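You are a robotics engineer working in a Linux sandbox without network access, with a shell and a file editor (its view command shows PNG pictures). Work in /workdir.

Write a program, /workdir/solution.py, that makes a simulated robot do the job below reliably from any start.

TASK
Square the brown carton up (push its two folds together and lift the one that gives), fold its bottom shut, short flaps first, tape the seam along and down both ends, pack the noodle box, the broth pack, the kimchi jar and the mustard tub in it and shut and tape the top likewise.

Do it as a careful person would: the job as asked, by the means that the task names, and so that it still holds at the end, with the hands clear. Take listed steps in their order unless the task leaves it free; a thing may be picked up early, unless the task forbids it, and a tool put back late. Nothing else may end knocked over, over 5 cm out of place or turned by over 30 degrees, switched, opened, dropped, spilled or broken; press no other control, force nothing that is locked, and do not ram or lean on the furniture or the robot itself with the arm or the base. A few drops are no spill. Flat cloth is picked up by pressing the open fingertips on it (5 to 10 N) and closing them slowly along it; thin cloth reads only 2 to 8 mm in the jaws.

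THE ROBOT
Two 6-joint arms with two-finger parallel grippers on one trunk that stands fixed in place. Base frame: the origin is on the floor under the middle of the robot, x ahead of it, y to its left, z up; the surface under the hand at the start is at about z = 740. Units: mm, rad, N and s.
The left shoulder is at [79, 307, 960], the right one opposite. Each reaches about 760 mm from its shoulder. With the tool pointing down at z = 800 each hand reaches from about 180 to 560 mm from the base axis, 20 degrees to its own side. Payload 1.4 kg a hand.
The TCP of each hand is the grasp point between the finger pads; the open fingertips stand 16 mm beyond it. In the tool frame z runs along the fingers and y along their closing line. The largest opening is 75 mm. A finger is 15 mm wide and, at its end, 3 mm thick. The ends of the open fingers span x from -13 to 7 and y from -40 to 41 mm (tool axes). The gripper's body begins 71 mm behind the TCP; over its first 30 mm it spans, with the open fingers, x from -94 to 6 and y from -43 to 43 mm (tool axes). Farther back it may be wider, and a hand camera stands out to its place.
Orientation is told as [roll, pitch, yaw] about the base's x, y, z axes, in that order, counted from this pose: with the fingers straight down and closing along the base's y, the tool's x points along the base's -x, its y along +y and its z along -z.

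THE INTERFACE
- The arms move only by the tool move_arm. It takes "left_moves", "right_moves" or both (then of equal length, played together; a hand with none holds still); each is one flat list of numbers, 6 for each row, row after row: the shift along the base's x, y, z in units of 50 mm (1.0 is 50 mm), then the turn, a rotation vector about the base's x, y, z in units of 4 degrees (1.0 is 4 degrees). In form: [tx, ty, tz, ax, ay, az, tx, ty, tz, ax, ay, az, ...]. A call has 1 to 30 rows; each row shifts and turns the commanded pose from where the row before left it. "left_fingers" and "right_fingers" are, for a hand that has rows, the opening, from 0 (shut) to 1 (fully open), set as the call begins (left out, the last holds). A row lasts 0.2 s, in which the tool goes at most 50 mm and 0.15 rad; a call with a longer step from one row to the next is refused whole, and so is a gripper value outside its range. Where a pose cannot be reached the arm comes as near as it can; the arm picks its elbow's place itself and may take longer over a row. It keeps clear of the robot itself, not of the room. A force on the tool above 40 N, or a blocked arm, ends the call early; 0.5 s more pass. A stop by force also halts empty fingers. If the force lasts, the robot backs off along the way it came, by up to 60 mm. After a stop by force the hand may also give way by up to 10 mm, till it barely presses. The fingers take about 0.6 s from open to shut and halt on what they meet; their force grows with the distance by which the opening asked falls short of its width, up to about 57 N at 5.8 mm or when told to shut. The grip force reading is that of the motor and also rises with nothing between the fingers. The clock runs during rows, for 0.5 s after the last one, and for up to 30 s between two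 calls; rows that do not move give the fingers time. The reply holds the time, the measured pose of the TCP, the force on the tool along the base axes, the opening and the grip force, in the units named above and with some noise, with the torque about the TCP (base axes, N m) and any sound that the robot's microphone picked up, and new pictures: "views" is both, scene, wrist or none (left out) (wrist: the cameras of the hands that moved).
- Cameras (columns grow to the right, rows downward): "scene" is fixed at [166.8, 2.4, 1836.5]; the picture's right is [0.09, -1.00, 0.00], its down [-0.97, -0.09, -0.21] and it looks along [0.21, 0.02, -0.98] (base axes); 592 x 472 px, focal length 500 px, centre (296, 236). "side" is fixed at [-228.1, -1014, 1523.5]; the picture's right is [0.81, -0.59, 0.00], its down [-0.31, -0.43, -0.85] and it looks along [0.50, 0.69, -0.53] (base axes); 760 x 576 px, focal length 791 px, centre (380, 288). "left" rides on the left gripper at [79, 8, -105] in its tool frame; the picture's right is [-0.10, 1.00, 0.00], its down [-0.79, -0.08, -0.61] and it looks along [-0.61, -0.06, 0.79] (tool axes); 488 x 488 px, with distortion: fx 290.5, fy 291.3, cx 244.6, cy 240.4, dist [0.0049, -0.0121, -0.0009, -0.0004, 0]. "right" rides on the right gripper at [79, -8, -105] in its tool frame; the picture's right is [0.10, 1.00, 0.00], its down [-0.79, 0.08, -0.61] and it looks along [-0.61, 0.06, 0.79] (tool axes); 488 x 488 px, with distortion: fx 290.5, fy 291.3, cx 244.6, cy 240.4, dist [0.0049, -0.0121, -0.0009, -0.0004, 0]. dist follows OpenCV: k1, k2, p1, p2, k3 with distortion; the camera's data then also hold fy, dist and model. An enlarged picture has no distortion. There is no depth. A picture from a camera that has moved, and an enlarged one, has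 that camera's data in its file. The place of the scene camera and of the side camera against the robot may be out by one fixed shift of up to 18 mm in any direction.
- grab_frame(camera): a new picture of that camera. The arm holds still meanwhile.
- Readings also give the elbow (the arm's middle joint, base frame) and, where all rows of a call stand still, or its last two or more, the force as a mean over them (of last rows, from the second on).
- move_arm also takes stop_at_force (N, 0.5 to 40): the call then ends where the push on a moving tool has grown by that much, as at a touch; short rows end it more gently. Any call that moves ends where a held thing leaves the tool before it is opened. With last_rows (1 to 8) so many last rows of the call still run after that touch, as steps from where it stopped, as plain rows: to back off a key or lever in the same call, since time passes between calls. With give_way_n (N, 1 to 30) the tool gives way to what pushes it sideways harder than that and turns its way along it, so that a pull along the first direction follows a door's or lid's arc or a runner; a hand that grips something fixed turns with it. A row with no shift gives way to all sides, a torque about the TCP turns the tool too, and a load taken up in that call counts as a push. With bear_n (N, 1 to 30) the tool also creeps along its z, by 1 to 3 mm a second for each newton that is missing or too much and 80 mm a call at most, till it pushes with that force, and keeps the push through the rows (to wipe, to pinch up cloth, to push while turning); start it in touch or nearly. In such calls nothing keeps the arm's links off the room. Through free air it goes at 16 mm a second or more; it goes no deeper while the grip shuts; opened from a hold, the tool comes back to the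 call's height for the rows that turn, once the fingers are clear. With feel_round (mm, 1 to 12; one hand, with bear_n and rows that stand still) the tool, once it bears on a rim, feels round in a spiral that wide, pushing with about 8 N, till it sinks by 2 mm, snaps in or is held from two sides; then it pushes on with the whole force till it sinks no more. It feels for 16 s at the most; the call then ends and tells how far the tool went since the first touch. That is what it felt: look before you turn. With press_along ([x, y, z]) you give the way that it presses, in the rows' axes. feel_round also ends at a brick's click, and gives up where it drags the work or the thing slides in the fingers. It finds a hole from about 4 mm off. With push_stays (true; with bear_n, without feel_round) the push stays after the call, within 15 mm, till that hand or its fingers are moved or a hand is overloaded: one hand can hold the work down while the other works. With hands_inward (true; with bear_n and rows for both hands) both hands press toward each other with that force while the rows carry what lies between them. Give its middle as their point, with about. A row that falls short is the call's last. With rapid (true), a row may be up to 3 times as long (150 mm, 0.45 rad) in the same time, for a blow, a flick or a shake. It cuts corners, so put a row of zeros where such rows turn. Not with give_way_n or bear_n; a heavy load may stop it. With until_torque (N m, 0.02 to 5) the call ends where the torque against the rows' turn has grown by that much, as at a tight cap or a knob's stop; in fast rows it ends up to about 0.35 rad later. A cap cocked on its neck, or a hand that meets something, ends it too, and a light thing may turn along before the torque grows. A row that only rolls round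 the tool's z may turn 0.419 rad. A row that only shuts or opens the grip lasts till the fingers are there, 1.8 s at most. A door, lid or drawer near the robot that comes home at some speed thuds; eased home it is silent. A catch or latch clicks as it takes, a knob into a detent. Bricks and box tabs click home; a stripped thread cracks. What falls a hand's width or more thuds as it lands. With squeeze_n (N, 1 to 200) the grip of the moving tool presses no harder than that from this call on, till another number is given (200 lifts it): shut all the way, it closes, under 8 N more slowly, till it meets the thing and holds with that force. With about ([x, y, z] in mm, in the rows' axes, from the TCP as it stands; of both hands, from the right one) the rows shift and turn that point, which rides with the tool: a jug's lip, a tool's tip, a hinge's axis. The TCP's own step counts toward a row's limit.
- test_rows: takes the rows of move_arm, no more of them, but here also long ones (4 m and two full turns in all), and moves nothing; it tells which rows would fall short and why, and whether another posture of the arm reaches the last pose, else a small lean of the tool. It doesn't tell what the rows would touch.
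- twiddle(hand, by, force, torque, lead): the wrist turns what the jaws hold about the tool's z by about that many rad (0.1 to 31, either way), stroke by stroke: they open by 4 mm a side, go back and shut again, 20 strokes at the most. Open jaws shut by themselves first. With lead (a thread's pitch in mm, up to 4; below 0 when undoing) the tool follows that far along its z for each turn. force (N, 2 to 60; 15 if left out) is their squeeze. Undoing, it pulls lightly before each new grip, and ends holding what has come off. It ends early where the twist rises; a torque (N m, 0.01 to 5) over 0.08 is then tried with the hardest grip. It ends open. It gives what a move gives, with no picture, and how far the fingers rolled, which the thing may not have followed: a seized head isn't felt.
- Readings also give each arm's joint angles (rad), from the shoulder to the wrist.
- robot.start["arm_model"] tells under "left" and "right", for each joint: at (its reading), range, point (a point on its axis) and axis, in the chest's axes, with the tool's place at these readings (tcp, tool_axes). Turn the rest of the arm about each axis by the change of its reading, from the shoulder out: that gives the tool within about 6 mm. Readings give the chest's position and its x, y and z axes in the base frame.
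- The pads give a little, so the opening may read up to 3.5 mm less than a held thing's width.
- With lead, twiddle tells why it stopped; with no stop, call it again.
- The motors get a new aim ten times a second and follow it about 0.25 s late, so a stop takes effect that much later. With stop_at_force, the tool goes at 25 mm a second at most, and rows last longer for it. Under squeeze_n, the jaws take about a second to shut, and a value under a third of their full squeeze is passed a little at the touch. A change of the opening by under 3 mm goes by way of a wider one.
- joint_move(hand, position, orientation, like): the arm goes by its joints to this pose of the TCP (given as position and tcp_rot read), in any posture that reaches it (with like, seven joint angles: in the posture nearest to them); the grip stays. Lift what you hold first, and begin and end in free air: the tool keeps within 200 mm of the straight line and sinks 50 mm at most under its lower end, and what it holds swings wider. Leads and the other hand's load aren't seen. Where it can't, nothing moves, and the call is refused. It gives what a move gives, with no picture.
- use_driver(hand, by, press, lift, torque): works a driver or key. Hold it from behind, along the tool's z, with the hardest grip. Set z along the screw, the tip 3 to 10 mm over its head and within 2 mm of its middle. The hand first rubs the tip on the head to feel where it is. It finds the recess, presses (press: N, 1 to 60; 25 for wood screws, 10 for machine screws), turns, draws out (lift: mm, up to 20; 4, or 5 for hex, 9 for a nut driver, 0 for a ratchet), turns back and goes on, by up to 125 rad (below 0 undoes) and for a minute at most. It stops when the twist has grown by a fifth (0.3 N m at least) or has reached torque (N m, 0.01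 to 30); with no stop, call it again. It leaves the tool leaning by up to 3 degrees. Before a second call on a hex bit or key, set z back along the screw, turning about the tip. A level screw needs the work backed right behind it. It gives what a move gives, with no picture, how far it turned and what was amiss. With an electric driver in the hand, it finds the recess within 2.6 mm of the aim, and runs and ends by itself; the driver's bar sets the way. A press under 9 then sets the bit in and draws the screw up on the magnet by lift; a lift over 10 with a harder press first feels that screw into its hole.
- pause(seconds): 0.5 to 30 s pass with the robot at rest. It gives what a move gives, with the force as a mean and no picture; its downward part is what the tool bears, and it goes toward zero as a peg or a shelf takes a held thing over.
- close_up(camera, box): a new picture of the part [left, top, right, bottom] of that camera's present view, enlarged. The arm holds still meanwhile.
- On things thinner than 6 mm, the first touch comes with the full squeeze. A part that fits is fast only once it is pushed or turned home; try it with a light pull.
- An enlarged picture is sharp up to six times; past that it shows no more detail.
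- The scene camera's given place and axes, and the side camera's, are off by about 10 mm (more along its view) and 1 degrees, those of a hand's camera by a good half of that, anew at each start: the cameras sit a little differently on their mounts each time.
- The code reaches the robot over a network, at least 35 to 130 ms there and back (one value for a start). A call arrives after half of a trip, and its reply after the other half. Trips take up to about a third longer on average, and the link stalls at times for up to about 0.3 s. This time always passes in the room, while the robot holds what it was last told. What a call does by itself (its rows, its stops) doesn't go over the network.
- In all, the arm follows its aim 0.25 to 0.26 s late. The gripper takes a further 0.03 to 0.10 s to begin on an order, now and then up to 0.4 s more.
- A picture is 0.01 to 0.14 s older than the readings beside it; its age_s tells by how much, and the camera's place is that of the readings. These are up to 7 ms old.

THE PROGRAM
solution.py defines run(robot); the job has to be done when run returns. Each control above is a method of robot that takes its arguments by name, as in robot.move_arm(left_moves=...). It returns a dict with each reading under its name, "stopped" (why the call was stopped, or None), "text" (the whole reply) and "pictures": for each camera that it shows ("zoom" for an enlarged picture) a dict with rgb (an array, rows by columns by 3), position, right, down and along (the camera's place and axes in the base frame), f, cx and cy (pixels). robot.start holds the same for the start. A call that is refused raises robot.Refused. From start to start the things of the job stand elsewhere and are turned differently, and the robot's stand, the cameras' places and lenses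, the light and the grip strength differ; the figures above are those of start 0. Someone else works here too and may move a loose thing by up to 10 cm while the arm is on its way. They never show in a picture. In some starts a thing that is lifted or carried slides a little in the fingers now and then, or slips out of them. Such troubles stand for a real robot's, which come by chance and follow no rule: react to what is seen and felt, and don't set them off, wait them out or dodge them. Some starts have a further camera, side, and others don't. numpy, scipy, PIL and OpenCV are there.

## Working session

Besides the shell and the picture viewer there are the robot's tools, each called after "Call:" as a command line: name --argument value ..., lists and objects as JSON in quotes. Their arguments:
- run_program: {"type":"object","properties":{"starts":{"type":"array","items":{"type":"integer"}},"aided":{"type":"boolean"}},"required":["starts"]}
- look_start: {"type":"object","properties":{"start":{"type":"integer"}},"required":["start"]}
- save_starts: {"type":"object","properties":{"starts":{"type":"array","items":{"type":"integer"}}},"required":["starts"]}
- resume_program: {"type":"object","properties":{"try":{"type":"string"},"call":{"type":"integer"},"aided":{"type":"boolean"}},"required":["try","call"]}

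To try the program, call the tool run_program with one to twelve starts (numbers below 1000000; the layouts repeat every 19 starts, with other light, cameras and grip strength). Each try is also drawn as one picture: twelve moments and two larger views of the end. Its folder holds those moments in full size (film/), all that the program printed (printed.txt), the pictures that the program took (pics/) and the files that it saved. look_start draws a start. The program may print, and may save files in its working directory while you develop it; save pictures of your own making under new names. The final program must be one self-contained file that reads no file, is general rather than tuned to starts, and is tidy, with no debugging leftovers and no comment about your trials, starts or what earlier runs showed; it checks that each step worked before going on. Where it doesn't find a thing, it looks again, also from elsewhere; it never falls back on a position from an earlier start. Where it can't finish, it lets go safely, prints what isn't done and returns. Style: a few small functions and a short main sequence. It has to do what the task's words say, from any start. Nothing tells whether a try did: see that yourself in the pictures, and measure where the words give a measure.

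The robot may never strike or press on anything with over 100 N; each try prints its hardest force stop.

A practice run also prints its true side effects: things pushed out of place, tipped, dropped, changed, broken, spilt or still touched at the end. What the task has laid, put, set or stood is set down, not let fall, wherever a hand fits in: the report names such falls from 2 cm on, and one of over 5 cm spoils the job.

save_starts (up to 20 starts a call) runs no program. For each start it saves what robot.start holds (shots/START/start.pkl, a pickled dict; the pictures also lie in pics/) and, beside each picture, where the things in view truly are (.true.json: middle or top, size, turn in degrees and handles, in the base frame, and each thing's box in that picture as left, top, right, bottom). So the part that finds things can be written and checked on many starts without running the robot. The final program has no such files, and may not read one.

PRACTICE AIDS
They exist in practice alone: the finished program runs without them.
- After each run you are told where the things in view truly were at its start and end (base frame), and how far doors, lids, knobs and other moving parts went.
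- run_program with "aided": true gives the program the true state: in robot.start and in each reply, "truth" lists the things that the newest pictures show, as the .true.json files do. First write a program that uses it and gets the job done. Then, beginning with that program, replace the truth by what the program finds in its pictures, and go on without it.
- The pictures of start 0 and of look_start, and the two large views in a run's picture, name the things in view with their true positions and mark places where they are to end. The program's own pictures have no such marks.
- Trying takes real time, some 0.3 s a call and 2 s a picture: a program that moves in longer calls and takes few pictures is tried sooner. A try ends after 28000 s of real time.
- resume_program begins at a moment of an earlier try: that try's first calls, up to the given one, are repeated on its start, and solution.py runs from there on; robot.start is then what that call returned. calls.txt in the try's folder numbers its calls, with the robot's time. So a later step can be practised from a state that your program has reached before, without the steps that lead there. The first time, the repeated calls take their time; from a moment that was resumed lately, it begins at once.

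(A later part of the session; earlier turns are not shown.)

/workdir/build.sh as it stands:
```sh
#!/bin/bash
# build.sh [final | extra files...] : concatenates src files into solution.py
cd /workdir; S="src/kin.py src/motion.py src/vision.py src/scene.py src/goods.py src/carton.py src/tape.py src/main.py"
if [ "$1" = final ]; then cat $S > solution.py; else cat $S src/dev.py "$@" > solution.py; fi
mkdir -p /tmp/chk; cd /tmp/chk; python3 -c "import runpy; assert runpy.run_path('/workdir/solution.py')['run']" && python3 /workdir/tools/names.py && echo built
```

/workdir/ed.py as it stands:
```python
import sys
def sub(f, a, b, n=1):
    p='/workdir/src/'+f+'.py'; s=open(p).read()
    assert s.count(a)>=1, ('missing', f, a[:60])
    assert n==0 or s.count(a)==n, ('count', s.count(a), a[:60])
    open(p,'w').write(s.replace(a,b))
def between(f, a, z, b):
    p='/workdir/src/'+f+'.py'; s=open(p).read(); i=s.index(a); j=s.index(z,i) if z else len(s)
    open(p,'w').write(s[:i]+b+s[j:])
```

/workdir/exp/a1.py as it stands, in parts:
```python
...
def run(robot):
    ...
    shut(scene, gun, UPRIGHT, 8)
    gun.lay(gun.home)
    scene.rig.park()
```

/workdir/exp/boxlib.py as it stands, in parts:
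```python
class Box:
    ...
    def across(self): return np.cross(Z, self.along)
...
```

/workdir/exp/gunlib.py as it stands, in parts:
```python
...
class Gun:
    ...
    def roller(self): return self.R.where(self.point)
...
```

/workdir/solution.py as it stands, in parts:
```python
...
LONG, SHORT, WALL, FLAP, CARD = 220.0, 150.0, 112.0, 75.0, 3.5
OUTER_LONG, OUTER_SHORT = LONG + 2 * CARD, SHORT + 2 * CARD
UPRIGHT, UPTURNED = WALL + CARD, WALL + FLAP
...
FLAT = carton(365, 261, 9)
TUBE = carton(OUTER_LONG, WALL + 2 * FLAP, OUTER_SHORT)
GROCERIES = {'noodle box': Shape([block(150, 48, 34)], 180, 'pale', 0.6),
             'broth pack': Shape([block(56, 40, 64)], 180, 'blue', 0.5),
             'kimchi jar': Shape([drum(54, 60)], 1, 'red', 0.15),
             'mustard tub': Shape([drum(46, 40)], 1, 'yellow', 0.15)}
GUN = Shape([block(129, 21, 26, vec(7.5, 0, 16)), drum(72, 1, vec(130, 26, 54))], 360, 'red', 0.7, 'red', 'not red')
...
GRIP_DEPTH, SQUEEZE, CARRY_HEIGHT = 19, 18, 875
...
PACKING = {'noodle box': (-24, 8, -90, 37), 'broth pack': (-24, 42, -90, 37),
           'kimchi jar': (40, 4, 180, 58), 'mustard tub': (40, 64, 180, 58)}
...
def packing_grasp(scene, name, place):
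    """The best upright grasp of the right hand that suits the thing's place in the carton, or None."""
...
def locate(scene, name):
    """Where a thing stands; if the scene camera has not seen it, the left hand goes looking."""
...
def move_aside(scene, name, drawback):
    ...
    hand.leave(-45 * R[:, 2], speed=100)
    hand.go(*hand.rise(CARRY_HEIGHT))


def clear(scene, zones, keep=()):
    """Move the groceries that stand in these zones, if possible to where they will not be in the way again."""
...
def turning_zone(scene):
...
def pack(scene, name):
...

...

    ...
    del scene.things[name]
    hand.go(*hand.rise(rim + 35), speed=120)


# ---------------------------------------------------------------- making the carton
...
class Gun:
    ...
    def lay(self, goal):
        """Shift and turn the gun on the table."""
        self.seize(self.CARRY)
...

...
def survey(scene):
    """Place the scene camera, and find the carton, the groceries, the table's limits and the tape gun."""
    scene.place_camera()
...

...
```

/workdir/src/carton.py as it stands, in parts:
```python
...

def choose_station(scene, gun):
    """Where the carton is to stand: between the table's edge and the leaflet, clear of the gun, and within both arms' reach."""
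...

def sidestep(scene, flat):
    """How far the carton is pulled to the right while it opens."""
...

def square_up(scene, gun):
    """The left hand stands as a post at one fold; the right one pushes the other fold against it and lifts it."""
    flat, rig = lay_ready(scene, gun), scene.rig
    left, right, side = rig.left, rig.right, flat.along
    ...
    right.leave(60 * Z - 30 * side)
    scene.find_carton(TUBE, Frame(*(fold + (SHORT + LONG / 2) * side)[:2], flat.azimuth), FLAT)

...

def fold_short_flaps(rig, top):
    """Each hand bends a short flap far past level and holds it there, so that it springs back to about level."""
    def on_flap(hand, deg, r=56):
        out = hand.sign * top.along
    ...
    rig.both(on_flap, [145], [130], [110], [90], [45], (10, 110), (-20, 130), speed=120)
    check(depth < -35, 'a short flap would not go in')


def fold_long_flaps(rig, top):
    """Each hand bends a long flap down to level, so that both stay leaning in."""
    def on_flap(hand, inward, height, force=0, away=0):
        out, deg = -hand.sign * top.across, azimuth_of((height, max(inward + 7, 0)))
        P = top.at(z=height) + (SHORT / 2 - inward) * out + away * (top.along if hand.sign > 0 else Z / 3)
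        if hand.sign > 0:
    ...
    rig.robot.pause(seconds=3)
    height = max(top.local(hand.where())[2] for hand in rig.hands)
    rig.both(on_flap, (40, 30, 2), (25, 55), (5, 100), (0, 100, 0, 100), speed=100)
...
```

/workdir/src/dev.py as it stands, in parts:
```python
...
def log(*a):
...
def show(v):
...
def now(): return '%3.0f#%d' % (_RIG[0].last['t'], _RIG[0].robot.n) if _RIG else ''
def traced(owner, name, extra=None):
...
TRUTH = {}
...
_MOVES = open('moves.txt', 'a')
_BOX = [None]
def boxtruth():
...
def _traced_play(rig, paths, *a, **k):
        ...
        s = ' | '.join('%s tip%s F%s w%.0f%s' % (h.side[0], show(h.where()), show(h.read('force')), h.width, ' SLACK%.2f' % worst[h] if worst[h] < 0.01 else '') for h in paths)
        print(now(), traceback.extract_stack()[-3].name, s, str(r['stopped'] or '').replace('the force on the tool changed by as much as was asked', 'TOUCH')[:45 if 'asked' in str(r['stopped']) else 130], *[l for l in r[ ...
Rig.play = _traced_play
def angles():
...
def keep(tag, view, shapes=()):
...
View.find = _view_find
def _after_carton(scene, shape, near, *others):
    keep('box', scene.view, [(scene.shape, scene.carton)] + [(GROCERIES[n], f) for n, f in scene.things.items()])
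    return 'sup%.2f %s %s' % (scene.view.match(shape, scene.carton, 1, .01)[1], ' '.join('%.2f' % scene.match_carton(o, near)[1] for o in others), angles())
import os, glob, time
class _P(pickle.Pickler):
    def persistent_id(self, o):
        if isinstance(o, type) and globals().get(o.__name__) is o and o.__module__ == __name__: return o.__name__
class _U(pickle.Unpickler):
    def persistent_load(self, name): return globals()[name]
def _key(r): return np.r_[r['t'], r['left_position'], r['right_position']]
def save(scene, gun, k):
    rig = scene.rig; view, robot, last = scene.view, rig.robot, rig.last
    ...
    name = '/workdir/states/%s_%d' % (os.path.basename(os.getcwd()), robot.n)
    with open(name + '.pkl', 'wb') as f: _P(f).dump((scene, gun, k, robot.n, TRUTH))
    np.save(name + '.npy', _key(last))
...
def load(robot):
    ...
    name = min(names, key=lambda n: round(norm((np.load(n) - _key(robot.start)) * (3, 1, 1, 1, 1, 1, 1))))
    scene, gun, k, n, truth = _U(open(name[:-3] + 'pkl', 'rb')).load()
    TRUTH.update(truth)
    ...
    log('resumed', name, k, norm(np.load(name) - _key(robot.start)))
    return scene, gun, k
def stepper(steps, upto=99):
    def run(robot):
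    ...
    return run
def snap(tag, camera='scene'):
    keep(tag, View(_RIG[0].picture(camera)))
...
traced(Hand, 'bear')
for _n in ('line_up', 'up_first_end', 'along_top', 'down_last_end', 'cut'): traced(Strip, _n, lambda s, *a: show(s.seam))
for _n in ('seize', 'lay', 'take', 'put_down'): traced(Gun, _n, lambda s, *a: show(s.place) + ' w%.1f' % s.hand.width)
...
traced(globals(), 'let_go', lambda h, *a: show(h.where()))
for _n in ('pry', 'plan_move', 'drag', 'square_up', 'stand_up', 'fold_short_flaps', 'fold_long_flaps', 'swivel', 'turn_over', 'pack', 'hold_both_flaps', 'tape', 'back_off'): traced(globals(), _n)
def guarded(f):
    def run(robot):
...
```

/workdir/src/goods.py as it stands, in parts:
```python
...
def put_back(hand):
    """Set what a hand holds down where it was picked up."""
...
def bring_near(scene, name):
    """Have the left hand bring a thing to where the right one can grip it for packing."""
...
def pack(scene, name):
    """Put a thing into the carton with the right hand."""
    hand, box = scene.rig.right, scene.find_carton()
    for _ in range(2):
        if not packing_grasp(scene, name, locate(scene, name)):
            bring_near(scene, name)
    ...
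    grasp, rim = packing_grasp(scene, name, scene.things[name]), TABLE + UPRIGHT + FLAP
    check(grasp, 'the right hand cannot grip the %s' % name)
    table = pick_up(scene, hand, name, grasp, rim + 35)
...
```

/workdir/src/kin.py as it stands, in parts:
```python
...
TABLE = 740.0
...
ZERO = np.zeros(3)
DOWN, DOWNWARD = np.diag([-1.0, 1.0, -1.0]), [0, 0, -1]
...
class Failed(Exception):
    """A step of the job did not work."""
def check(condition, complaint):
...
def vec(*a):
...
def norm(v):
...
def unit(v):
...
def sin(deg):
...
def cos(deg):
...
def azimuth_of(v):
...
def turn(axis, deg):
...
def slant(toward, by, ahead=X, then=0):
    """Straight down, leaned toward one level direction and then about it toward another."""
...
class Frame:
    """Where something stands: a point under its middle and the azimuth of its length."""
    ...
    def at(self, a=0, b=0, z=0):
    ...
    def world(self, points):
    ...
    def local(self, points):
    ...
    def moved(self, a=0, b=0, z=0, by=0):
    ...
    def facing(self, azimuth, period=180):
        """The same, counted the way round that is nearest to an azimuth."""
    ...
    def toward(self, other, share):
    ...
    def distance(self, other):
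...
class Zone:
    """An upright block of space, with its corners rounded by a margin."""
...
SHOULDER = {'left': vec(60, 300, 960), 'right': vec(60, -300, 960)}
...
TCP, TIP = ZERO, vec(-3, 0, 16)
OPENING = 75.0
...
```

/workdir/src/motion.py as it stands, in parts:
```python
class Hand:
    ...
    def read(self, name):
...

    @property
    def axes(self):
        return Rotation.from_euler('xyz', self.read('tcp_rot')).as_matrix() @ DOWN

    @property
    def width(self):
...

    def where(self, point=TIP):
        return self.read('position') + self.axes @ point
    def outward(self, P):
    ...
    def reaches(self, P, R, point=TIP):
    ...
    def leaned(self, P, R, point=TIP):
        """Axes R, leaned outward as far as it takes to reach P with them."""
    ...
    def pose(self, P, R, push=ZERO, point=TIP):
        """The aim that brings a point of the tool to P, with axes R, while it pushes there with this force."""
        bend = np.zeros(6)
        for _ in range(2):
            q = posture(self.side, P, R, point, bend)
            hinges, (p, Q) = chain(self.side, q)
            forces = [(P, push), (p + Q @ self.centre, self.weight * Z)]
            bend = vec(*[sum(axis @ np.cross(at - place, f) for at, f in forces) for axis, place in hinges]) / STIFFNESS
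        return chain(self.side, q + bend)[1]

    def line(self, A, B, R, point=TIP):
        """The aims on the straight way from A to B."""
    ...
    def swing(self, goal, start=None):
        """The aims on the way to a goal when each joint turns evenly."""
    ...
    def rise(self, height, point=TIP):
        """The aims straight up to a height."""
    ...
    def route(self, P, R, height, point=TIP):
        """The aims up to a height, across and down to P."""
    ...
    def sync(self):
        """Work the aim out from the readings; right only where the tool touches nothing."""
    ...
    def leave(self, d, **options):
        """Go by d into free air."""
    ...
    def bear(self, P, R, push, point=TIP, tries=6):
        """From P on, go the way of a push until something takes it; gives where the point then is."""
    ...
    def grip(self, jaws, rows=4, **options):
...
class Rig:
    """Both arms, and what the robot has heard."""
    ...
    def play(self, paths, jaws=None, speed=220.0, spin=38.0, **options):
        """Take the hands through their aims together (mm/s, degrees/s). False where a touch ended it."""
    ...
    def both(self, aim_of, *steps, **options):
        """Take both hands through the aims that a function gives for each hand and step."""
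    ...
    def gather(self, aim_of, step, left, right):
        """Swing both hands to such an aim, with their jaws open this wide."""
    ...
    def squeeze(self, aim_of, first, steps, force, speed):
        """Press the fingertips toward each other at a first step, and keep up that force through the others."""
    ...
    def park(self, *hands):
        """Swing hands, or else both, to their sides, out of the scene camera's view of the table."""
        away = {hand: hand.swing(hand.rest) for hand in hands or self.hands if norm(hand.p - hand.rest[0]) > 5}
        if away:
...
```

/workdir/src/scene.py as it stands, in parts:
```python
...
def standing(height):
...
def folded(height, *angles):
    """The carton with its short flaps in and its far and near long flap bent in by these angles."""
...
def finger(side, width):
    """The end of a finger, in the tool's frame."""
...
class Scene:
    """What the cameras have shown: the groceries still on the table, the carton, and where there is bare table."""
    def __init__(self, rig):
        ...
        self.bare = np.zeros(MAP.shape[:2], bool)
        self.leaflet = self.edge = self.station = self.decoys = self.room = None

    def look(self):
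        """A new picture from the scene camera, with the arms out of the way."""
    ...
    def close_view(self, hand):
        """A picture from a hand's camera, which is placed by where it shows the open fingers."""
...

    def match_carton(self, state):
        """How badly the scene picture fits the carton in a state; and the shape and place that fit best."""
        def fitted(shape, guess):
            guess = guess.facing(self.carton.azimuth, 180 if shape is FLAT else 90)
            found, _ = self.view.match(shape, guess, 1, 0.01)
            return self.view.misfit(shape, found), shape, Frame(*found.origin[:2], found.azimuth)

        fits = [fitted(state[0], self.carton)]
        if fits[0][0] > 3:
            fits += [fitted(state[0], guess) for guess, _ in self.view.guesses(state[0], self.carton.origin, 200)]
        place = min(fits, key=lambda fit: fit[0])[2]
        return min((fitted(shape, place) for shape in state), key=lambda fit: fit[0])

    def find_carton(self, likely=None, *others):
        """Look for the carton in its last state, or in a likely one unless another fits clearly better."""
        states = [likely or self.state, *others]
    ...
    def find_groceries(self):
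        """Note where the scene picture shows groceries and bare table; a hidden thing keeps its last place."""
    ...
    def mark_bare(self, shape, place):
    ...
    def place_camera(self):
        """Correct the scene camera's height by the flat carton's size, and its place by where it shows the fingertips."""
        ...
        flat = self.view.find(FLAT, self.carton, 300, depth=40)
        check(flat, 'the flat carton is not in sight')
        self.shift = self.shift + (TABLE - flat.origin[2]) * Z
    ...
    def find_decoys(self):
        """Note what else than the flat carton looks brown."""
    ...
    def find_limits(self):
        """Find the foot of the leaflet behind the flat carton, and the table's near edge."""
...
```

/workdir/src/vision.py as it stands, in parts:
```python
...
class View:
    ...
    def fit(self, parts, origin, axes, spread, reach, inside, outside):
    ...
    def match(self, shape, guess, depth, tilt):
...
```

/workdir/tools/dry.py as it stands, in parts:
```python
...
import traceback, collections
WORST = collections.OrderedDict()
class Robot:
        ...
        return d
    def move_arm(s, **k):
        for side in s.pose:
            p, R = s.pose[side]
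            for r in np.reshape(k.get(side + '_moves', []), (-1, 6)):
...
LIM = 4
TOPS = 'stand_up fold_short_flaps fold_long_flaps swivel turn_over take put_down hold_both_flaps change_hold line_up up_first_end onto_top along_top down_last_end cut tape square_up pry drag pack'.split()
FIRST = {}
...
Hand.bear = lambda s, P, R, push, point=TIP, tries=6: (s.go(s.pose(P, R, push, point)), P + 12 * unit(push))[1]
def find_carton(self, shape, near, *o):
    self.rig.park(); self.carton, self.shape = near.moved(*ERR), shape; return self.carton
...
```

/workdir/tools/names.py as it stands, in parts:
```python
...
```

```bash
cd /workdir
cat > /tmp/e1.py <<'E'
exec(open('/workdir/ed.py').read())
between('scene', '    def match_carton', '    def find_carton', '''    def match_carton(self, state):
        """How badly the scene picture fits the carton in a state; and the shape and place that fit best."""
        def fitted(shape, guess):
            found, _ = self.view.match(shape, guess, 1, 0.01)
            return self.view.misfit(shape, found), shape, Frame(*found.origin[:2], found.azimuth)

        fits, azimuth = [fitted(state[0], self.carton)], self.carton.azimuth
        if fits[0][0] > 3:
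            guesses = [guess.facing(azimuth) for guess, _ in self.view.guesses(state[0], self.carton.origin, 200)]
            guesses += [guess.moved(by=azimuth - guess.azimuth) for guess in guesses[:1]]
            fits += [fitted(state[0], guess) for guess in guesses if abs(guess.azimuth - azimuth) < 65]
        place = min(fits, key=lambda fit: fit[0])[2]
        return min((fitted(shape, place) for shape in state), key=lambda fit: fit[0])

''')
sub('scene', 'self.leaflet = self.edge = self.station = self.decoys = self.room = None', 'self.leaflet = self.edge = self.station = self.decoys = self.room = self.gun = None')
between('carton', 'def choose_station', 'def sidestep', '''def choose_station(scene):
    """Where the carton is to stand: between the table's edge and the leaflet, clear of the gun, and within both arms' reach."""
    def x_of(line):
        return line.origin[0] + (line.origin[1] + 150) * line.along[1]

    x = max(x_of(scene.edge) + 125, np.clip(x_of(scene.leaflet) - 150, 370, 400))
    reach = SHOULDER['left'][1] - np.sqrt(580 ** 2 - (x - SHOULDER['left'][0]) ** 2)
    scene.station = Frame(x, max(reach, scene.carton.origin[1] - 20, scene.gun.home.world(Gun.ROLL)[1] + 260), 90)


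def drag(scene, goal):
    """Slide the flat carton to a goal, with a fingertip of each hand pressing on it."""
    rig, flat = scene.rig, scene.carton
    spots = {hand: vec(125 * hand.sign, np.clip((flat.at(125 * hand.sign)[0] - 340) / -flat.across[0], -105, 0), 9)
             for hand in rig.hands}

    def on_card(hand, share, lift, pull=0):
        P, ahead = (flat.toward(goal, k).world(spots[hand]) + lift * Z for k in (share, share + 0.1))
        R = hand.leaned(P, aim(slant(hand.outward(P), 15 * (hand.sign > 0)), -hand.outward(P)))
        return hand.pose(P, R, pull * unit(ahead - P))

    rig.gather(on_card, (0, 130), 0, 0)
    rig.both(on_card, (0, 16))
    rig.both(on_card, *[(0, 16)] * 14, *[(k / 6, 16, 3.5) for k in range(7)], (1, 16), speed=75, bear_n=6, press_along=DOWNWARD)
    rig.play({hand: [(hand.p + 40 * Z, hand.R)] for hand in rig.hands})
    for hand in rig.hands:
        hand.sync()
    rig.both(on_card, (1, 130))
    scene.carton = goal


def lay_ready(scene):
    """Make room round the flat carton and lay it straight before the station."""
    x, y, _ = scene.station.origin
    goal = Frame(x, max(scene.carton.origin[1], y - 105, scene.gun.home.world(Gun.ROLL)[1] + 322), 90)
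    for _ in range(4):
        flat = scene.carton
        left, near, _ = goal.local(flat.origin)
        ready = -14 < left < 28 and abs(near) < 24 and abs(flat.azimuth - 90) < 6
        end = flat if ready else goal
        fold, swept = end.moved(FLAT.size[0] / 2), [Zone(flat.toward(end, k / 3), *FLAT.size[:2], margin=15) for k in range(4)]
        clear(scene, swept + [Zone(fold.moved(b=-25), 150, 190), Zone(fold.moved(-sidestep(scene, end)), 210, 290), turning_zone(scene)])
        if ready:
            return scene.carton
        drag(scene, goal.moved(4))
        scene.find_carton()
    raise Failed('the flat carton would not slide into place')


''')
sub('carton', 'def square_up(scene, gun):', 'def square_up(scene):')
sub('carton', 'lay_ready(scene, gun), scene.rig', 'lay_ready(scene), scene.rig')
between('carton', '    scene.find_carton(TUBE, Frame', 'def fold_short_flaps', '''    scene.carton = Frame(*(fold + (SHORT + LONG / 2) * side)[:2], flat.azimuth)


def stand_up(scene, height):
    """Pinch the lying carton's upper near flap and stand the carton on its far end, at the station."""
    clear(scene, [turning_zone(scene)])
    hand, tube, half = scene.rig.left, scene.carton, (height + FLAP) / 2
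    first, last = tube.origin + half * X, scene.station.origin - OUTER_SHORT / 2 * X

    def axes(pitch):
        ahead = turn(Y, pitch) @ X
        return aim(ahead - Y, ahead + Y)

    def tipped(share, body, pitch, lift):
        hinge = first + share * (last - first) + turn(Y, body) @ vec(-height, 0, 155) + lift * Z
        return hand.pose(hinge - 52 * turn(Y, pitch) @ X + 45 * Y, axes(pitch), point=TCP)

    P, back = tube.at(45, half, 155) + turn(Y, 45) @ vec(20, 0, 26), -60 * axes(45)[:, 2]
    hand.go(*hand.route(P + back, axes(45), P[2] + 70, TCP), jaws=OPENING)
    hand.go(hand.pose(P, axes(45), point=TCP), speed=100)
    hand.go(tipped(0, 8, 45, 0), jaws=0, speed=70, squeeze_n=200)
    hand.go(tipped(0.36, 20, 45, 8), tipped(0.7, 35, 48, 20), tipped(1, 55, 68, 20), speed=120)
    hand.go(tipped(1, 60, 72, 0), tipped(1, 70, 78, -1), tipped(1, 80, 81, -1), tipped(1, 90, 84, 0), speed=70)
    hand.grip(38)
    hand.leave(-70 * hand.R[:, 2])
    hand.go(*hand.rise(TABLE + height + FLAP + 30))
    scene.carton = scene.station


''')
sub('carton', '''def fold_short_flaps(rig, top):
    """Each hand bends a short flap far past level and holds it there, so that it springs back to about level."""
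''', '''def fold_short_flaps(scene, height):
    """Each hand bends a short flap far past level and holds it there, so that it springs back to about level."""
    rig, top = scene.rig, scene.carton.moved(z=height)

''')
sub('carton', '''    check(depth < -35, 'a short flap would not go in')
''', '''    check(depth < -35, 'a short flap would not go in')
    scene.find_carton(folded(height, 0, 0))
''')
sub('carton', '''def fold_long_flaps(rig, top):
    """Each hand bends a long flap down to level, so that both stay leaning in."""
    def on_flap(hand, inward, height, force=0, away=0):
        out, deg = -hand.sign * top.across, azimuth_of((height, max(inward + 7, 0)))
        P = top.at(z=height) +''', '''def fold_long_flaps(scene, height):
    """Each hand bends a long flap down to level, so that both stay leaning in."""
    rig, top = scene.rig, scene.carton.moved(z=height)

    def on_flap(hand, inward, above, force=0, away=0):
        out, deg = -hand.sign * top.across, azimuth_of((above, max(inward + 7, 0)))
        P = top.at(z=above) +''')
between('carton', '    height = max(top.local(hand.where())[2] for hand in rig.hands)', None, '''    highest = max(top.local(hand.where())[2] for hand in rig.hands)
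    rig.both(on_flap, (40, 30, 2), (25, 55), (5, 100), (0, 100, 0, 100), speed=100)
    check(highest < 22, 'a long flap would not go down')
    scene.find_carton(folded(height, 49, 49))


def swivel(scene, height, goal, force):
    """Squeeze the carton's ends between the fingertips and turn it on the table to a goal."""
    clear(scene, [turning_zone(scene)])
    rig, start = scene.rig, scene.carton

    def at_end(hand, share, gap, push=0, z=-25):
        box = start.toward(goal, share)
        lean, ahead = (31, 15) if hand.sign > 0 else np.array([25, 22]) + (box.azimuth - 90) / 55 * vec(-7.5, 30)
        fingers = slant(-hand.sign * box.along, lean, -box.across, ahead)
        R = turn(fingers, 25 * (hand.sign > 0)) @ aim(fingers, box.across)
        return hand.pose(box.at(hand.sign * (116 + gap), 0, height + z), R, -hand.sign * push * box.along)

    rig.gather(at_end, (0, 45, 0, 90), 0, 0)
    rig.squeeze(at_end, [0], [[k / 6] for k in range(1, 7)], force, 90)
    rig.both(at_end, (1, 45, 0, 90))
    scene.carton = goal


def turn_to(scene, height, azimuth, force):
    """Bring the carton onto the station at an azimuth; each new try allows a little more."""
    goal = scene.station.moved(by=azimuth - 90)
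    for k in range(5):
        off = azimuth - scene.carton.azimuth
        if scene.carton.distance(goal) < 18 + 3 * k and abs(off) < 3.5 + k:
            return
        if k < 4:
            attempt(scene, swivel, height, goal.moved(by=np.clip(off, -2, 2)), force)
            scene.find_carton()
    raise Failed('the carton would not turn')


def lay_down(scene):
    """Lift the carton by two fingertips near its near wall, so that it swings onto its far wall, and set it down."""
    turn_to(scene, UPTURNED, 91, 6)
    rig, box = scene.rig, scene.carton

    def pivot(hand, share, across, z, pitch, gap, push):
        place = box.toward(scene.station, share)
        ahead = cos(pitch) * -place.across - sin(pitch) * Z
        fingers = cos(36) * ahead - hand.sign * sin(36) * place.along
        R = turn(fingers, -25 * hand.sign) @ aim(fingers, np.cross(place.along, ahead))
        return hand.pose(place.at(hand.sign * (116 + gap), across, z), R, -hand.sign * push * place.along)

    rig.gather(pivot, (0, 42, 250, 55, 45, 0), 0, 0)
    rig.squeeze(pivot, (0, 42, 122, 55), [(0, 32, 155, 68), (0.5, 15, 187, 88), (1, -5, 175, 100), (1, -12, 140, 100), (1, -12, 119, 100)], 6, 80)
    rig.both(pivot, (1, -12, 250, 75, 50, 0))
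    scene.carton = scene.station.moved(b=15)
''')
sub('goods', '''    hand.go(*hand.rise(CARRY_HEIGHT))

''', '''    hand.go(*hand.rise(CARRY_HEIGHT))
    scene.find_carton()

''')
between('goods', '    hand, box = scene.rig.right, scene.find_carton()', '    check(grasp', '''    for _ in range(2):
        if not packing_grasp(scene, name, locate(scene, name)):
            bring_near(scene, name)
    hand, box = scene.rig.right, scene.carton
    grasp, rim = packing_grasp(scene, name, scene.things[name]), TABLE + UPRIGHT + FLAP
''')
sub('goods', '''    hand.go(*hand.rise(rim + 35), speed=120)
''', '''    hand.go(*hand.rise(rim + 35), speed=120)
    scene.find_carton()
''')
sub('goods', '''    """Put a thing into the carton with the right hand."""
''', '''    """Put a thing into the carton with the right hand."""
    if name not in scene.things:
        return
''')
E
python3 /tmp/e1.py
cat > src/tape.py <<'E'


# ---------------------------------------------------------------- taping

class Gun:
    """The tape gun. Its frame starts in the handle, with its length toward the roller."""

    ROLL, ROLLER, WEIGHT_AT, HALF_WIDTH, RADIUS = vec(130, 26, 0), vec(234, -35, 29), vec(118, 10, 29), 23, 10
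    CARRY = vec(25, 0, 27), DOWN
    WORK = vec(50, 0, 27), aim(vec(0.4, 0, -1), X)

    def __init__(self, scene):
        self.scene, self.hand, self.grip = scene, scene.rig.right, None
        self.place = self.home = self.search(Frame(scene.edge.at(150)[0], scene.carton.origin[1] - 300))
        self.hand.go(*self.hand.rise(960))

    def search(self, near):
        found = self.scene.search(self.hand, GUN, [near.moved(a, b) for b in (0, -120, 120) for a in (0, 120)])
        check(found, 'the tape gun is not in sight')
        return found

    def sight(self, grip, above):
        """Look at the gun from above a grip; gives how far it lies from where it was thought to lie."""
        hand, place = self.hand, self.place
        hand.go(*hand.route(place.world(grip[0]) + above * Z, place.axes @ grip[1], TABLE + 27 + above, TCP), jaws=OPENING)
        seen = self.scene.close_view(hand).find(GUN, place, 130, 20, 3) or self.search(place)
        self.place = Frame(*seen.origin[:2], seen.azimuth, np.clip(seen.origin[2], TABLE - 2, TABLE + 8))
        return seen.distance(place)

    def seize(self, grip):
        """Close in on the handle by the hand's camera and grip it."""
        hand = self.hand
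        check([self.sight(grip, above) for above in (75, 75, 40)][-1] < 15, 'the tape gun is not where it was')
        if self.grip is None and self.place.distance(self.home) > 35:
            self.home = self.place
        hand.go(self.lying(self.place, grip, 0), jaws=50, speed=80)
        hand.grip(0, rows=5, squeeze_n=200)
        check(17 < hand.width < 27, 'the fingers missed the tape gun')
        self.grip = grip
        hand.holds, hand.weight, hand.centre = 'tape gun', 3.8, grip[1].T @ (self.WEIGHT_AT - grip[0])

    def lying(self, place, grip, lift):
        P = place.world(grip[0]) + lift * Z
        return self.hand.pose(P, self.hand.leaned(P, place.axes @ grip[1], TCP), point=TCP)

    def release(self):
        """Set the gun down at its place."""
        hand, place = self.hand, self.place
        hand.go(self.lying(place, self.grip, 12), speed=120)
        hand.weight = 0
        hand.go(self.lying(place, self.grip, -1), speed=40)
        hand.grip(60)
        hand.holds = None
        hand.go(self.lying(place, self.grip, 100))

    def lay(self, goal):
        """Shift and turn the gun on the table to the place that a function gives."""
        self.seize(self.CARRY)
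        start, self.place = self.place, Frame(*goal().origin[:2], goal().azimuth, self.place.origin[2])
        rolls = [place.moved(*self.ROLL) for place in (start, self.place)]
        self.hand.go(*[self.lying(rolls[0].toward(rolls[1], k / 5).moved(*-self.ROLL), self.CARRY, 14) for k in range(6)], speed=120)
        self.release()

    def ready_place(self):
        """Where the gun must lie for the wrist to grip it the other way round, as taping needs."""
        x, y, _ = self.home.world(self.ROLL) - SHOULDER['right']
        y = min(y + 30, self.scene.station.origin[1] - SHOULDER['right'][1] - 260)
        x = min(x, np.sqrt(480 ** 2 - y ** 2))
        return Frame(*SHOULDER['right'][:2] + (x, y), azimuth_of((x, y)) + 66).moved(*-self.ROLL)

    def take(self, aim):
        """Pick the gun up for taping and bring it to the aim that a function gives."""
        ready = self.ready_place()
        if self.place.distance(ready) > 40 or self.place.azimuth < ready.azimuth - 8:
            self.lay(self.ready_place)
        self.seize(self.WORK)
        lifted = self.lying(self.place, self.WORK, 150)
        self.hand.go(self.lying(self.place, self.WORK, 60), lifted, *self.hand.swing(aim(), lifted), speed=150)

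    def put_down(self):
        if self.hand.where()[2] > TABLE + 150:
            self.hand.go(*self.hand.swing(self.lying(self.place, self.grip, 150)))
        self.release()
        self.hand.go(*self.hand.rise(930))


class Strip:
    """One strip of tape, laid by feel. Places are the roller's: along the seam, across it and above the flaps' hinges."""

    END, TOP, DEPTH = OUTER_LONG / 2 + Gun.RADIUS, CARD + Gun.RADIUS, -49

    def __init__(self, gun, seam):
        self.hand, self.seam, self.tilt, self.drift = gun.hand, seam, 25, ZERO
        self.roller = Gun.WORK[1].T @ (Gun.ROLLER - Gun.WORK[0])

    def where(self):
        return self.seam.local(self.hand.where(self.roller))

    def axes(self, tilt):
        """The tool's axes with the gun standing on the seam, its handle leaning ahead by a tilt."""
        self.tilt, along = tilt, self.seam.along
        length, side = -cos(tilt) * Z - sin(tilt) * along, sin(tilt) * Z - cos(tilt) * along
        return np.column_stack([length, side, np.cross(length, side)]) @ Gun.WORK[1]

    def aim(self, place, tilt, push=ZERO):
        return self.hand.pose(self.seam.world(place), self.axes(tilt), self.seam.axes @ push, self.roller)

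    def waiting(self):
        return self.aim(vec(-60, 190, 1030 - self.seam.origin[2]), 25)

    def go(self, *steps, speed=70):
        self.hand.go(*[self.aim(vec(*place), tilt) for *place, tilt in steps], speed=speed)

    def feel(self, place, tilt, push, tries=6):
        return self.seam.local(self.hand.bear(self.seam.world(place), self.axes(tilt), self.seam.axes @ push, self.roller, tries))

    def gauge(self, inward, level):
        """Ease off a face of the carton that lies at a known level, and correct the roller's place in the hand by it."""
        self.hand.go(self.aim(self.where() - self.drift, self.tilt, 2 * inward), speed=60)
        error = np.clip((self.where() - level) @ inward, -22, 22) * inward
        self.roller = self.roller - self.hand.axes.T @ self.seam.axes @ error

    def roll(self, steps, inward, force=6.5):
        """Roll through places on a face of the carton, pressing on it; gives how often tape was heard to unroll."""
        def level(v):
            return v - (v @ inward) * inward

        start, heard = self.where(), len(self.hand.rig.heard)
        self.drift = level(self.drift)
        for *place, tilt in steps:
            place = self.where() + level(place - self.where())
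            self.hand.go(self.aim(place - self.drift, tilt, force * inward), speed=60)
            self.drift = np.clip(self.drift + level(self.where() - place) / 2, -15, 15)
            check(abs((self.where() - start) @ inward) < 30, 'the tape gun ran off the carton')
        return self.hand.rig.heard[heard:].count('rip')

    def line_up(self):
        """Find the seam: touch the long wall twice with the end of the roller, and then the top beside the seam."""
        touches = []
        for along in (50, -70):
            self.go((along, 130, -18, 20), speed=200)
            touches.append(self.feel(vec(along, 118, -18), 20, -2.5 * Y))
            self.go((*touches[-1] + 15 * Y, 20))
        wall = Frame(*self.seam.world(np.mean(touches, 0))[:2], self.seam.azimuth + azimuth_of(touches[0] - touches[1]), self.seam.origin[2])
        self.seam = wall.moved(wall.local(self.seam.origin)[0], -Gun.HALF_WIDTH - OUTER_SHORT / 2)
        self.go((-70, 118, 40, 18), (-70, 42, 40, 18), speed=150)
        self.feel(vec(-70, 42, 26), 18, -6 * Z)
        self.gauge(-Z, self.TOP * Z)

    def up_first_end(self):
        self.go((-70, 42, 38, 18), (-160, 15, 38, 10), (-160, 0, self.DEPTH, 10), speed=150)
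        self.feel(vec(-138, 0, self.DEPTH), 10, 2.5 * X)
        laid = self.roll([(0, 0, self.DEPTH + z, 10) for z in (0, 2, 11, 21, 31, 40)], X)
        self.gauge(X, -self.END * X)
        return laid

    def onto_top(self):
        self.go((-130, 0, -5, 10), (-128, 0, 26, 14), (-99, 0, 26, 18), (-99, 0, 15, 18))
        self.drift = ZERO
        return self.along_top(-99, -99) + self.along_top(-86, -72)

    def along_top(self, first, last):
        places = np.linspace(first, last, 2 + (last - first) // 15)
        return self.roll([(along, 0, 0, np.interp(along, (-20, 55), (18, 40))) for along in places], -Z)

    def down_last_end(self):
        self.gauge(-Z, self.TOP * Z)
        self.go((103, 0, 26, 43), (143, 0, 26, 50), (143, 0, -16, 50))
        self.drift = np.clip(self.where() - (143, 0, -16), -10, 10)
        self.feel(vec(126, 0, -16) - self.drift, 50, -1.5 * X, 5)
        return self.roll([(0, 0, -14, 50)], -X, 3.5) + self.roll([(0, 0, z, 50) for z in np.linspace(-13, self.DEPTH, 5)], -X)

    def cut(self):
        """Tip the gun onto its blade till the tape is heard to snap."""
        heard = len(self.hand.rig.heard)
        for tilt in (44, 36, 28, 20):
            if 'snap' not in self.hand.rig.heard[heard:]:
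                self.roll([(0, 0, self.DEPTH, tilt)], -X, 4)

    def withdraw(self):
        """Take the gun off whichever face it is on, and up."""
        place = self.where()
        place = place + 22 * unit(np.r_[place[:2] * (abs(place[:2]) > (110, 80)), 1])
        self.go((*place, self.tilt))
        self.go((*place[:2], max(place[2], 70), self.tilt), speed=150)


def hold_both_flaps(hand, seam):
    """Press both long flaps shut, one with each finger."""
    R = aim(slant(-seam.along, 42), seam.along)
    hand.go(*hand.swing(hand.pose(seam.at(20, 0, 110), R)), jaws=OPENING)
    hand.go(*[hand.pose(seam.at(20, 0, z), R, -push * Z) for z, push in ((55, 0), (25, 5), (12, 10))], speed=60)
    hand.go(hand.pose(seam.at(20), R, -22 * Z), jaws=41, speed=25)
    check(abs(seam.local(hand.where())[2]) < 12, 'the long flaps would not shut')


def change_hold(hand, seam):
    """Take the hand off the seam and out of the gun's way; gives the aims that then hold the carton behind the gun."""
    R, P = aim(slant(-seam.along, 42), seam.along), seam.at(-35, -40)
    ways = (turn(Z, azimuth) @ X for azimuth in range(-95, -40, 5))
    Q = next((Q for Q in (aim(slant(way, 46), -way) for way in ways) if hand.reaches(P, Q)), R)
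    hand.go(hand.pose(seam.at(20), R), hand.pose(seam.at(20, 0, 35), R), hand.pose(seam.at(0, -90, 40), Q), speed=120)
    return [hand.pose(P + 25 * Z, Q), hand.pose(P + 2 * Z, Q), hand.pose(P, Q, -22 * Z)]


def tape(scene, height, squeeze):
    """Tape the seam: up one end, along the top and down the other end, while the left hand holds the carton.
    The carton is first turned so that the gun's handle passes the left arm."""
    turn_to(scene, height, azimuth_of(SHOULDER['left'] - scene.station.origin) + 19, squeeze)
    rig, strip = scene.rig, Strip(scene.gun, scene.carton.moved(z=height))
    scene.gun.take(strip.waiting)
    try:
        hold_both_flaps(rig.left, strip.seam)
        strip.line_up()
        check(strip.up_first_end() >= 2, 'the tape did not stick to the first end')
        check(strip.onto_top() >= 1, 'the tape did not stick to the flaps')
        hold = change_hold(rig.left, strip.seam)
        laid = strip.along_top(-57, 55)
        rig.left.go(*hold, speed=60)
        check(laid + strip.along_top(68, 101) >= 6, 'the tape did not stick along the seam')
        check(strip.down_last_end() >= 2, 'the tape did not stick to the last end')
        heard = len(rig.heard)
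        strip.cut()
    finally:
        strip.withdraw()
        rig.left.go(*rig.left.rise(TABLE + height + 75), speed=100)
        rig.park(rig.left)
        rig.right.go(strip.waiting())
    check('snap' in rig.heard[heard:], 'the tape was not cut')
    scene.gun.put_down()
    shut = standing(height + CARD)
    scene.find_carton(shut, folded(height, 49, 49))
    check(scene.state is shut, 'the flaps did not stay shut')


def put_gun_back(scene):
    gun = scene.gun
    gun.lay(lambda: gun.home)
    gun.sight(gun.CARRY, 75)
    scene.rig.park()
    check(gun.place.distance(gun.home) < 25 and abs(gun.place.azimuth - gun.home.azimuth) < 15, 'the tape gun is not back in its place')
E
cat > src/main.py <<'E'


# ---------------------------------------------------------------- the job

TRIES = 3


def back_off(scene):
    """After a mishap: set down what is still held, and take the hands up and away."""
    for hand in scene.rig.hands:
        if hand.holds and hand.width > 15:
            put_back(hand) if hand.holds in GROCERIES else scene.gun.put_down()
        hand.holds, hand.weight = None, 0
        if not hand.parked:
            hand.grip(max(hand.width + 12, 30))
            hand.leave(-45 * hand.axes[:, 2], speed=100)
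            hand.go(*hand.rise(TABLE + scene.shape.size[2] + 60))
    scene.rig.park()


def attempt(scene, step, *args):
    """Do a step; after a mishap, back off and give False."""
    try:
        step(scene, *args)
        return True
    except (Failed, scene.rig.robot.Refused) as mishap:
        print('Mishap:', mishap)
        back_off(scene)
        return False


def persist(scene, step, *args):
    """Do a step that checks itself; if it fails, look again and repeat it."""
    for _ in range(TRIES):
        if attempt(scene, step, *args):
            return
        if scene.station:
            scene.find_carton()
    raise Failed('it failed %d times' % TRIES)


def change(scene, after, step, *args):
    """Do a step till the carton is seen in the state that it should leave it in."""
    before = scene.state
    for _ in range(TRIES):
        scene.find_carton(*((after, before) if attempt(scene, step, *args) else (before, after)))
        if scene.state is after:
            return
    raise Failed('the carton stayed as it was')


def survey(scene):
    """Place the scene camera, and find the carton, the groceries, the table's limits and the tape gun."""
    scene.place_camera()
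    scene.look()
    flat = scene.view.find(FLAT, scene.carton, 300)
    check(flat, 'the flat carton is not in sight')
    scene.carton = Frame(*flat.origin[:2], flat.azimuth)
    scene.find_limits()
    scene.find_decoys()
    scene.mark_bare(FLAT, scene.carton)
    scene.find_groceries()
    scene.gun = Gun(scene)
    choose_station(scene)


JOB = [('find the things', persist, survey),
       ('square the carton up', change, lying(UPTURNED), square_up),
       ('stand it bottom up', change, standing(UPTURNED + FLAP), stand_up, UPTURNED),
       ('fold the short bottom flaps', persist, fold_short_flaps, UPTURNED),
       ('fold the long bottom flaps', persist, fold_long_flaps, UPTURNED),
       ('tape the bottom', persist, tape, UPTURNED, 6),
       ('lay the carton on its side', change, lying(UPRIGHT), lay_down),
       ('stand it on its bottom', change, standing(UPRIGHT + FLAP), stand_up, UPRIGHT),
       *[('pack the ' + name, persist, pack, name) for name in PACKING],
       ('fold the short top flaps', persist, fold_short_flaps, UPRIGHT),
       ('fold the long top flaps', persist, fold_long_flaps, UPRIGHT),
       ('tape the top', persist, tape, UPRIGHT, 9),
       ('put the tape gun back', persist, put_gun_back)]


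def run(robot):
    scene = Scene(Rig(robot))
    for k, (_, driver, *step) in enumerate(JOB):
        try:
            driver(scene, *step)
        except (Failed, robot.Refused) as mishap:
            print('Stopped, as %s. Not done: %s.' % (mishap, ', '.join(words for words, *_ in JOB[k:])))
            attempt(scene, back_off)
            return
E
cat > /tmp/e2.py <<'E'
exec(open('/workdir/ed.py').read())
sub('kin', '''    def where(self, point=TIP):''', '''    @property
    def parked(self):
        return norm(self.p - self.rest[0]) < 5

    def where(self, point=TIP):''') if False else None
sub('motion', '''    def where(self, point=TIP):''', '''    @property
    def parked(self):
        return norm(self.p - self.rest[0]) < 5

    def where(self, point=TIP):''')
sub('motion', 'if norm(hand.p - hand.rest[0]) > 5}', 'if not hand.parked}')
E
python3 /tmp/e2.py; grep -n "class Hand" src/*.py
```

```text
src/motion.py:3:class Hand:
```

```bash
cd /workdir && cat > /tmp/e3.py <<'E'
exec(open('/workdir/ed.py').read())
sub('tape', '''        """Shift and turn the gun on the table to the place that a function gives."""''', '''        """Shift and turn the gun on the table."""''')
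sub('tape', 'Frame(*goal().origin[:2], goal().azimuth, self.place.origin[2])', 'Frame(*goal.origin[:2], goal.azimuth, self.place.origin[2])')
between('tape', '    def take(self, aim):', '    def put_down', '''    def take(self):
        """Pick the gun up for taping."""
        ready = self.ready_place()
        if self.place.distance(ready) > 40 or self.place.azimuth < ready.azimuth - 8:
            self.lay(ready)
        self.seize(self.WORK)
        self.hand.go(self.lying(self.place, self.WORK, 60), self.lying(self.place, self.WORK, 150), speed=150)

''')
sub('tape', '''    scene.gun.take(strip.waiting)
''', '''    scene.gun.take()
    rig.right.go(*rig.right.swing(strip.waiting()), speed=150)
''')
sub('tape', 'gun.lay(lambda: gun.home)', 'gun.lay(gun.home)')
between('dev', 'def _after_carton', 'import os, glob', '''_FITS = []
_match = Scene.match_carton
def _match_carton(scene, state):
    r = _match(scene, state); _FITS.append(r[0]); return r
Scene.match_carton = _match_carton
def _after_carton(scene, *states):
    keep('box', scene.view, [(scene.shape, scene.carton)] + [(GROCERIES[n], f) for n, f in scene.things.items()])
    s = 'h%.0f misfit %s %s' % (scene.shape.size[2], ' '.join('%.1f' % f for f in _FITS), angles()); _FITS.clear()
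    return s
''')
sub('dev', '''        if isinstance(o, type) and globals().get(o.__name__) is o and o.__module__ == __name__: return o.__name__
''', '''        if isinstance(o, type) and globals().get(o.__name__) is o and o.__module__ == __name__: return o.__name__
        if o is FLAT: return 'FLAT'
''')
sub('dev', 'def save(scene, gun, k):', 'def save(scene, k):')
sub('dev', '_P(f).dump((scene, gun, k, robot.n, TRUTH))', '_P(f).dump((scene, k, robot.n, TRUTH))')
sub('dev', 'scene, gun, k, n, truth = _U', 'scene, k, n, truth = _U')
sub('dev', '''    return scene, gun, k
''', '''    if scene.gun and scene.gun.grip: scene.gun.grip = Gun.WORK
    return scene, k
''')
between('dev', 'def stepper', 'def snap', '''def stepper(upto=99, after={}):
    def run(robot):
        t0 = time.time()
        try:
            scene, k = load(robot) if robot.start['t'] > 1 else (Scene(Rig(robot)), 0)
            for k in range(k, min(upto, len(JOB))):
                _, driver, *step = JOB[k]
                driver(scene, *[globals().get(getattr(s, '__name__', ''), s) for s in step])
                if k in after: after[k](scene)
                save(scene, k + 1)
            log('DONE')
        except Exception:
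            log(''.join(traceback.format_exc().splitlines(True)[-9:])[-600:])
            try: snap('fail')
            except Exception: pass
        log('real time %.0f' % (time.time() - t0))
    return run
''')
sub('dev', "for _n in ('line_up', 'up_first_end', 'along_top', 'down_last_end', 'cut'): traced(Strip, _n, lambda s, *a: show(s.seam))",
 "for _n in ('line_up', 'up_first_end', 'along_top', 'down_last_end', 'cut', 'gauge'): traced(Strip, _n, lambda s, *a: show(s.seam) + ' roller' + show(s.roller - Gun.WORK[1].T @ (Gun.ROLLER - Gun.WORK[0])) + ' at' + show(s.where()))")
sub('dev', "'swivel', 'turn_over', 'pack'", "'swivel', 'lay_down', 'pack'")
sub('dev', "def guarded(f):", '''_roll = Strip.aim
def _strip_aim(s, place, tilt, push=ZERO):
    _STRIP[:] = [s]; return _roll(s, place, tilt, push)
Strip.aim = _strip_aim
def photograph_ends(scene):
    box = scene.carton
    for hand in scene.rig.hands:
        end = box.at(hand.sign * 113, 0, scene.shape.size[2] - 30); out = hand.sign * box.along
        P = end + 150 * out + 60 * Z; R = hand.leaned(P, aim(slant(-out, 25), -out if False else out))
        hand.go(*hand.route(P, R, TABLE + 300), jaws=OPENING)
        snap('end' + hand.side[0], hand.side)
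        hand.go(*hand.rise(TABLE + 300))
    scene.rig.park()
def guarded(f):''')
sub('dev', "_BOX = [None]", "_BOX = [None]; _STRIP = []")
sub('dev', "        print(now(), traceback.extract_stack()[-3].name, s,", "        if _STRIP and rig.right.holds == 'tape gun' and rig.right in paths: s += ' ROLLER' + show(_STRIP[0].where())\n        print(now(), traceback.extract_stack()[-3].name, s,")
E
python3 /tmp/e3.py; cat > exp/steps.py <<'E'
run = stepper()
E
python3 - <<'E'
s=open('/workdir/tools/dry.py').read()
i=s.index('def find_carton(self, shape')
s=s[:i]+'''def find_carton(self, likely=None, *o):
    self.rig.park(); self.state = likely or self.state; return self.carton
Scene.find_carton = find_carton
def trial(x, y, err=0, steps='stand short long tape lay stand2 short2 long2 tape2'):
    WORST.clear()
    sc = Scene(Rig(Robot())); sc.station = Frame(x, y, 90); sc.carton = sc.station
    gun = sc.gun = Gun.__new__(Gun); gun.scene, gun.hand = sc, sc.rig.right
    gun.home = Frame(x - 30, y - 340); gun.place = gun.ready_place()
    def seize(grip):
        gun.grip = grip; gun.hand.go(gun.lying(gun.place, grip, 0)); gun.hand.weight, gun.hand.centre = 3.8, grip[1].T @ (gun.WEIGHT_AT - grip[0])
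    gun.seize = seize
    def turn_(scene, h, az, f):
        swivel(scene, h, scene.station.moved(by=az + err - 90), f)
    globals()['turn_to'] = turn_
    todo = dict(stand=lambda: stand_up(sc, UPTURNED), short=lambda: fold_short_flaps(sc, UPTURNED), long=lambda: fold_long_flaps(sc, UPTURNED), tape=lambda: tape(sc, UPTURNED, 6),
                lay=lambda: lay_down(sc), stand2=lambda: stand_up(sc, UPRIGHT), short2=lambda: fold_short_flaps(sc, UPRIGHT), long2=lambda: fold_long_flaps(sc, UPRIGHT), tape2=lambda: tape(sc, UPRIGHT, 9))
    out = []
    for s in steps.split():
        WORST.clear(); todo[s]()
        if WORST: out.append('  %-7s ' % s + '; '.join('%s %.0f°%s J%d' % (k, a, ' %.0fmm' % e if e > 2 else '', j) for k, (a, e, j) in WORST.items()))
    print((x, y, err), round(azimuth_of(SHOULDER['left'] - sc.station.origin) + 19)); print('\\n'.join(out))
if __name__ == '__main__':
    for x, y in ((370, -190), (400, -170), (430, -147), (400, -100)):
        for e in (-4, 4): trial(x, y, e)
'''
s=s.replace("turn_over take put_down","lay_down take put_down").replace("cut tape square_up","cut withdraw tape square_up")
s=s.replace("    def move_arm(s, **k):\n","    def move_arm(s, **k):\n        if 'hands_inward' in k: ROWS.add(len(k['left_moves']) // 6)\n").replace("WORST = coll","ROWS = set(); WORST = coll")
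s+="    print(sorted(ROWS))\n"
open('/workdir/tools/dry.py','w').write(s)
E
./build.sh exp/steps.py && python3 tools/dry.py
```

```text
built
(370, -190, -4) 141
  short   fold_short_flaps:11 r 10° J6; fold_short_flaps:12 r 6° J6; fold_short_flaps:15 r 12° J4
  tape    tape:6 r 9° J4; tape:23 r 10° J4
  short2  fold_short_flaps:11 r 9° J6; fold_short_flaps:12 r 6° J6; fold_short_flaps:15 r 7° J6
  tape2   tape:6 r 9° J4; tape:23 r 10° J4
(370, -190, 4) 141
  short   fold_short_flaps:11 r 10° J6; fold_short_flaps:12 r 6° J6; fold_short_flaps:15 r 12° J4
  tape    swivel:14 r 4° J4; tape:6 r 13° J4; along_top:2 r 4° J3; down_last_end:1 r 4° J3; tape:23 r 13° J4
  lay     swivel:12 r 4° J4
  short2  fold_short_flaps:11 r 9° J6; fold_short_flaps:12 r 6° J6; fold_short_flaps:15 r 7° J6
  tape2   tape:6 r 13° J4; along_top:2 r 8° J3; down_last_end:1 r 6° J4; down_last_end:5 r 5° J3; tape:23 r 13° J4
(400, -170, -4) 145
  short   fold_short_flaps:11 r 6° J4; fold_short_flaps:15 r 9° J4
  tape    tape:23 r 4° J4
  short2  fold_short_flaps:11 r 5° J6
(400, -170, 4) 145
  short   fold_short_flaps:11 r 6° J4; fold_short_flaps:15 r 9° J4
  tape    swivel:14 r 6° J4; tape:6 r 8° J4; along_top:2 r 4° J3; down_last_end:1 r 4° J3; tape:23 r 8° J4
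  lay     swivel:12 r 6° J4
  short2  fold_short_flaps:11 r 5° J6
  tape2   tape:6 r 8° J4; along_top:2 r 6° J4; down_last_end:1 r 8° J4; tape:23 r 8° J4
(430, -147, -4) 149
  short   fold_short_flaps:15 r 6° J4
  long    fold_long_flaps:14 l 5° J3
  tape    swivel:14 r 5° J3
  lay     swivel:12 r 5° J3
  tape2   down_last_end:1 r 5° J4
(430, -147, 4) 149
  short   fold_short_flaps:15 r 6° J4
  long    fold_long_flaps:14 l 5° J3
  tape    swivel:14 r 9° J4
  lay     swivel:12 r 9° J4
  tape2   along_top:2 r 8° J4; down_last_end:1 r 9° J4
(400, -100, -4) 149

(400, -100, 4) 149
  tape2   down_last_end:1 r 5° J4
[20, 21]
```

```bash
cd /workdir && sed -i "s/scene.station.origin) + 19, squeeze/scene.station.origin) + 17, squeeze/" src/tape.py && rm -rf states/* && ./build.sh exp/steps.py
```

```text
built
```

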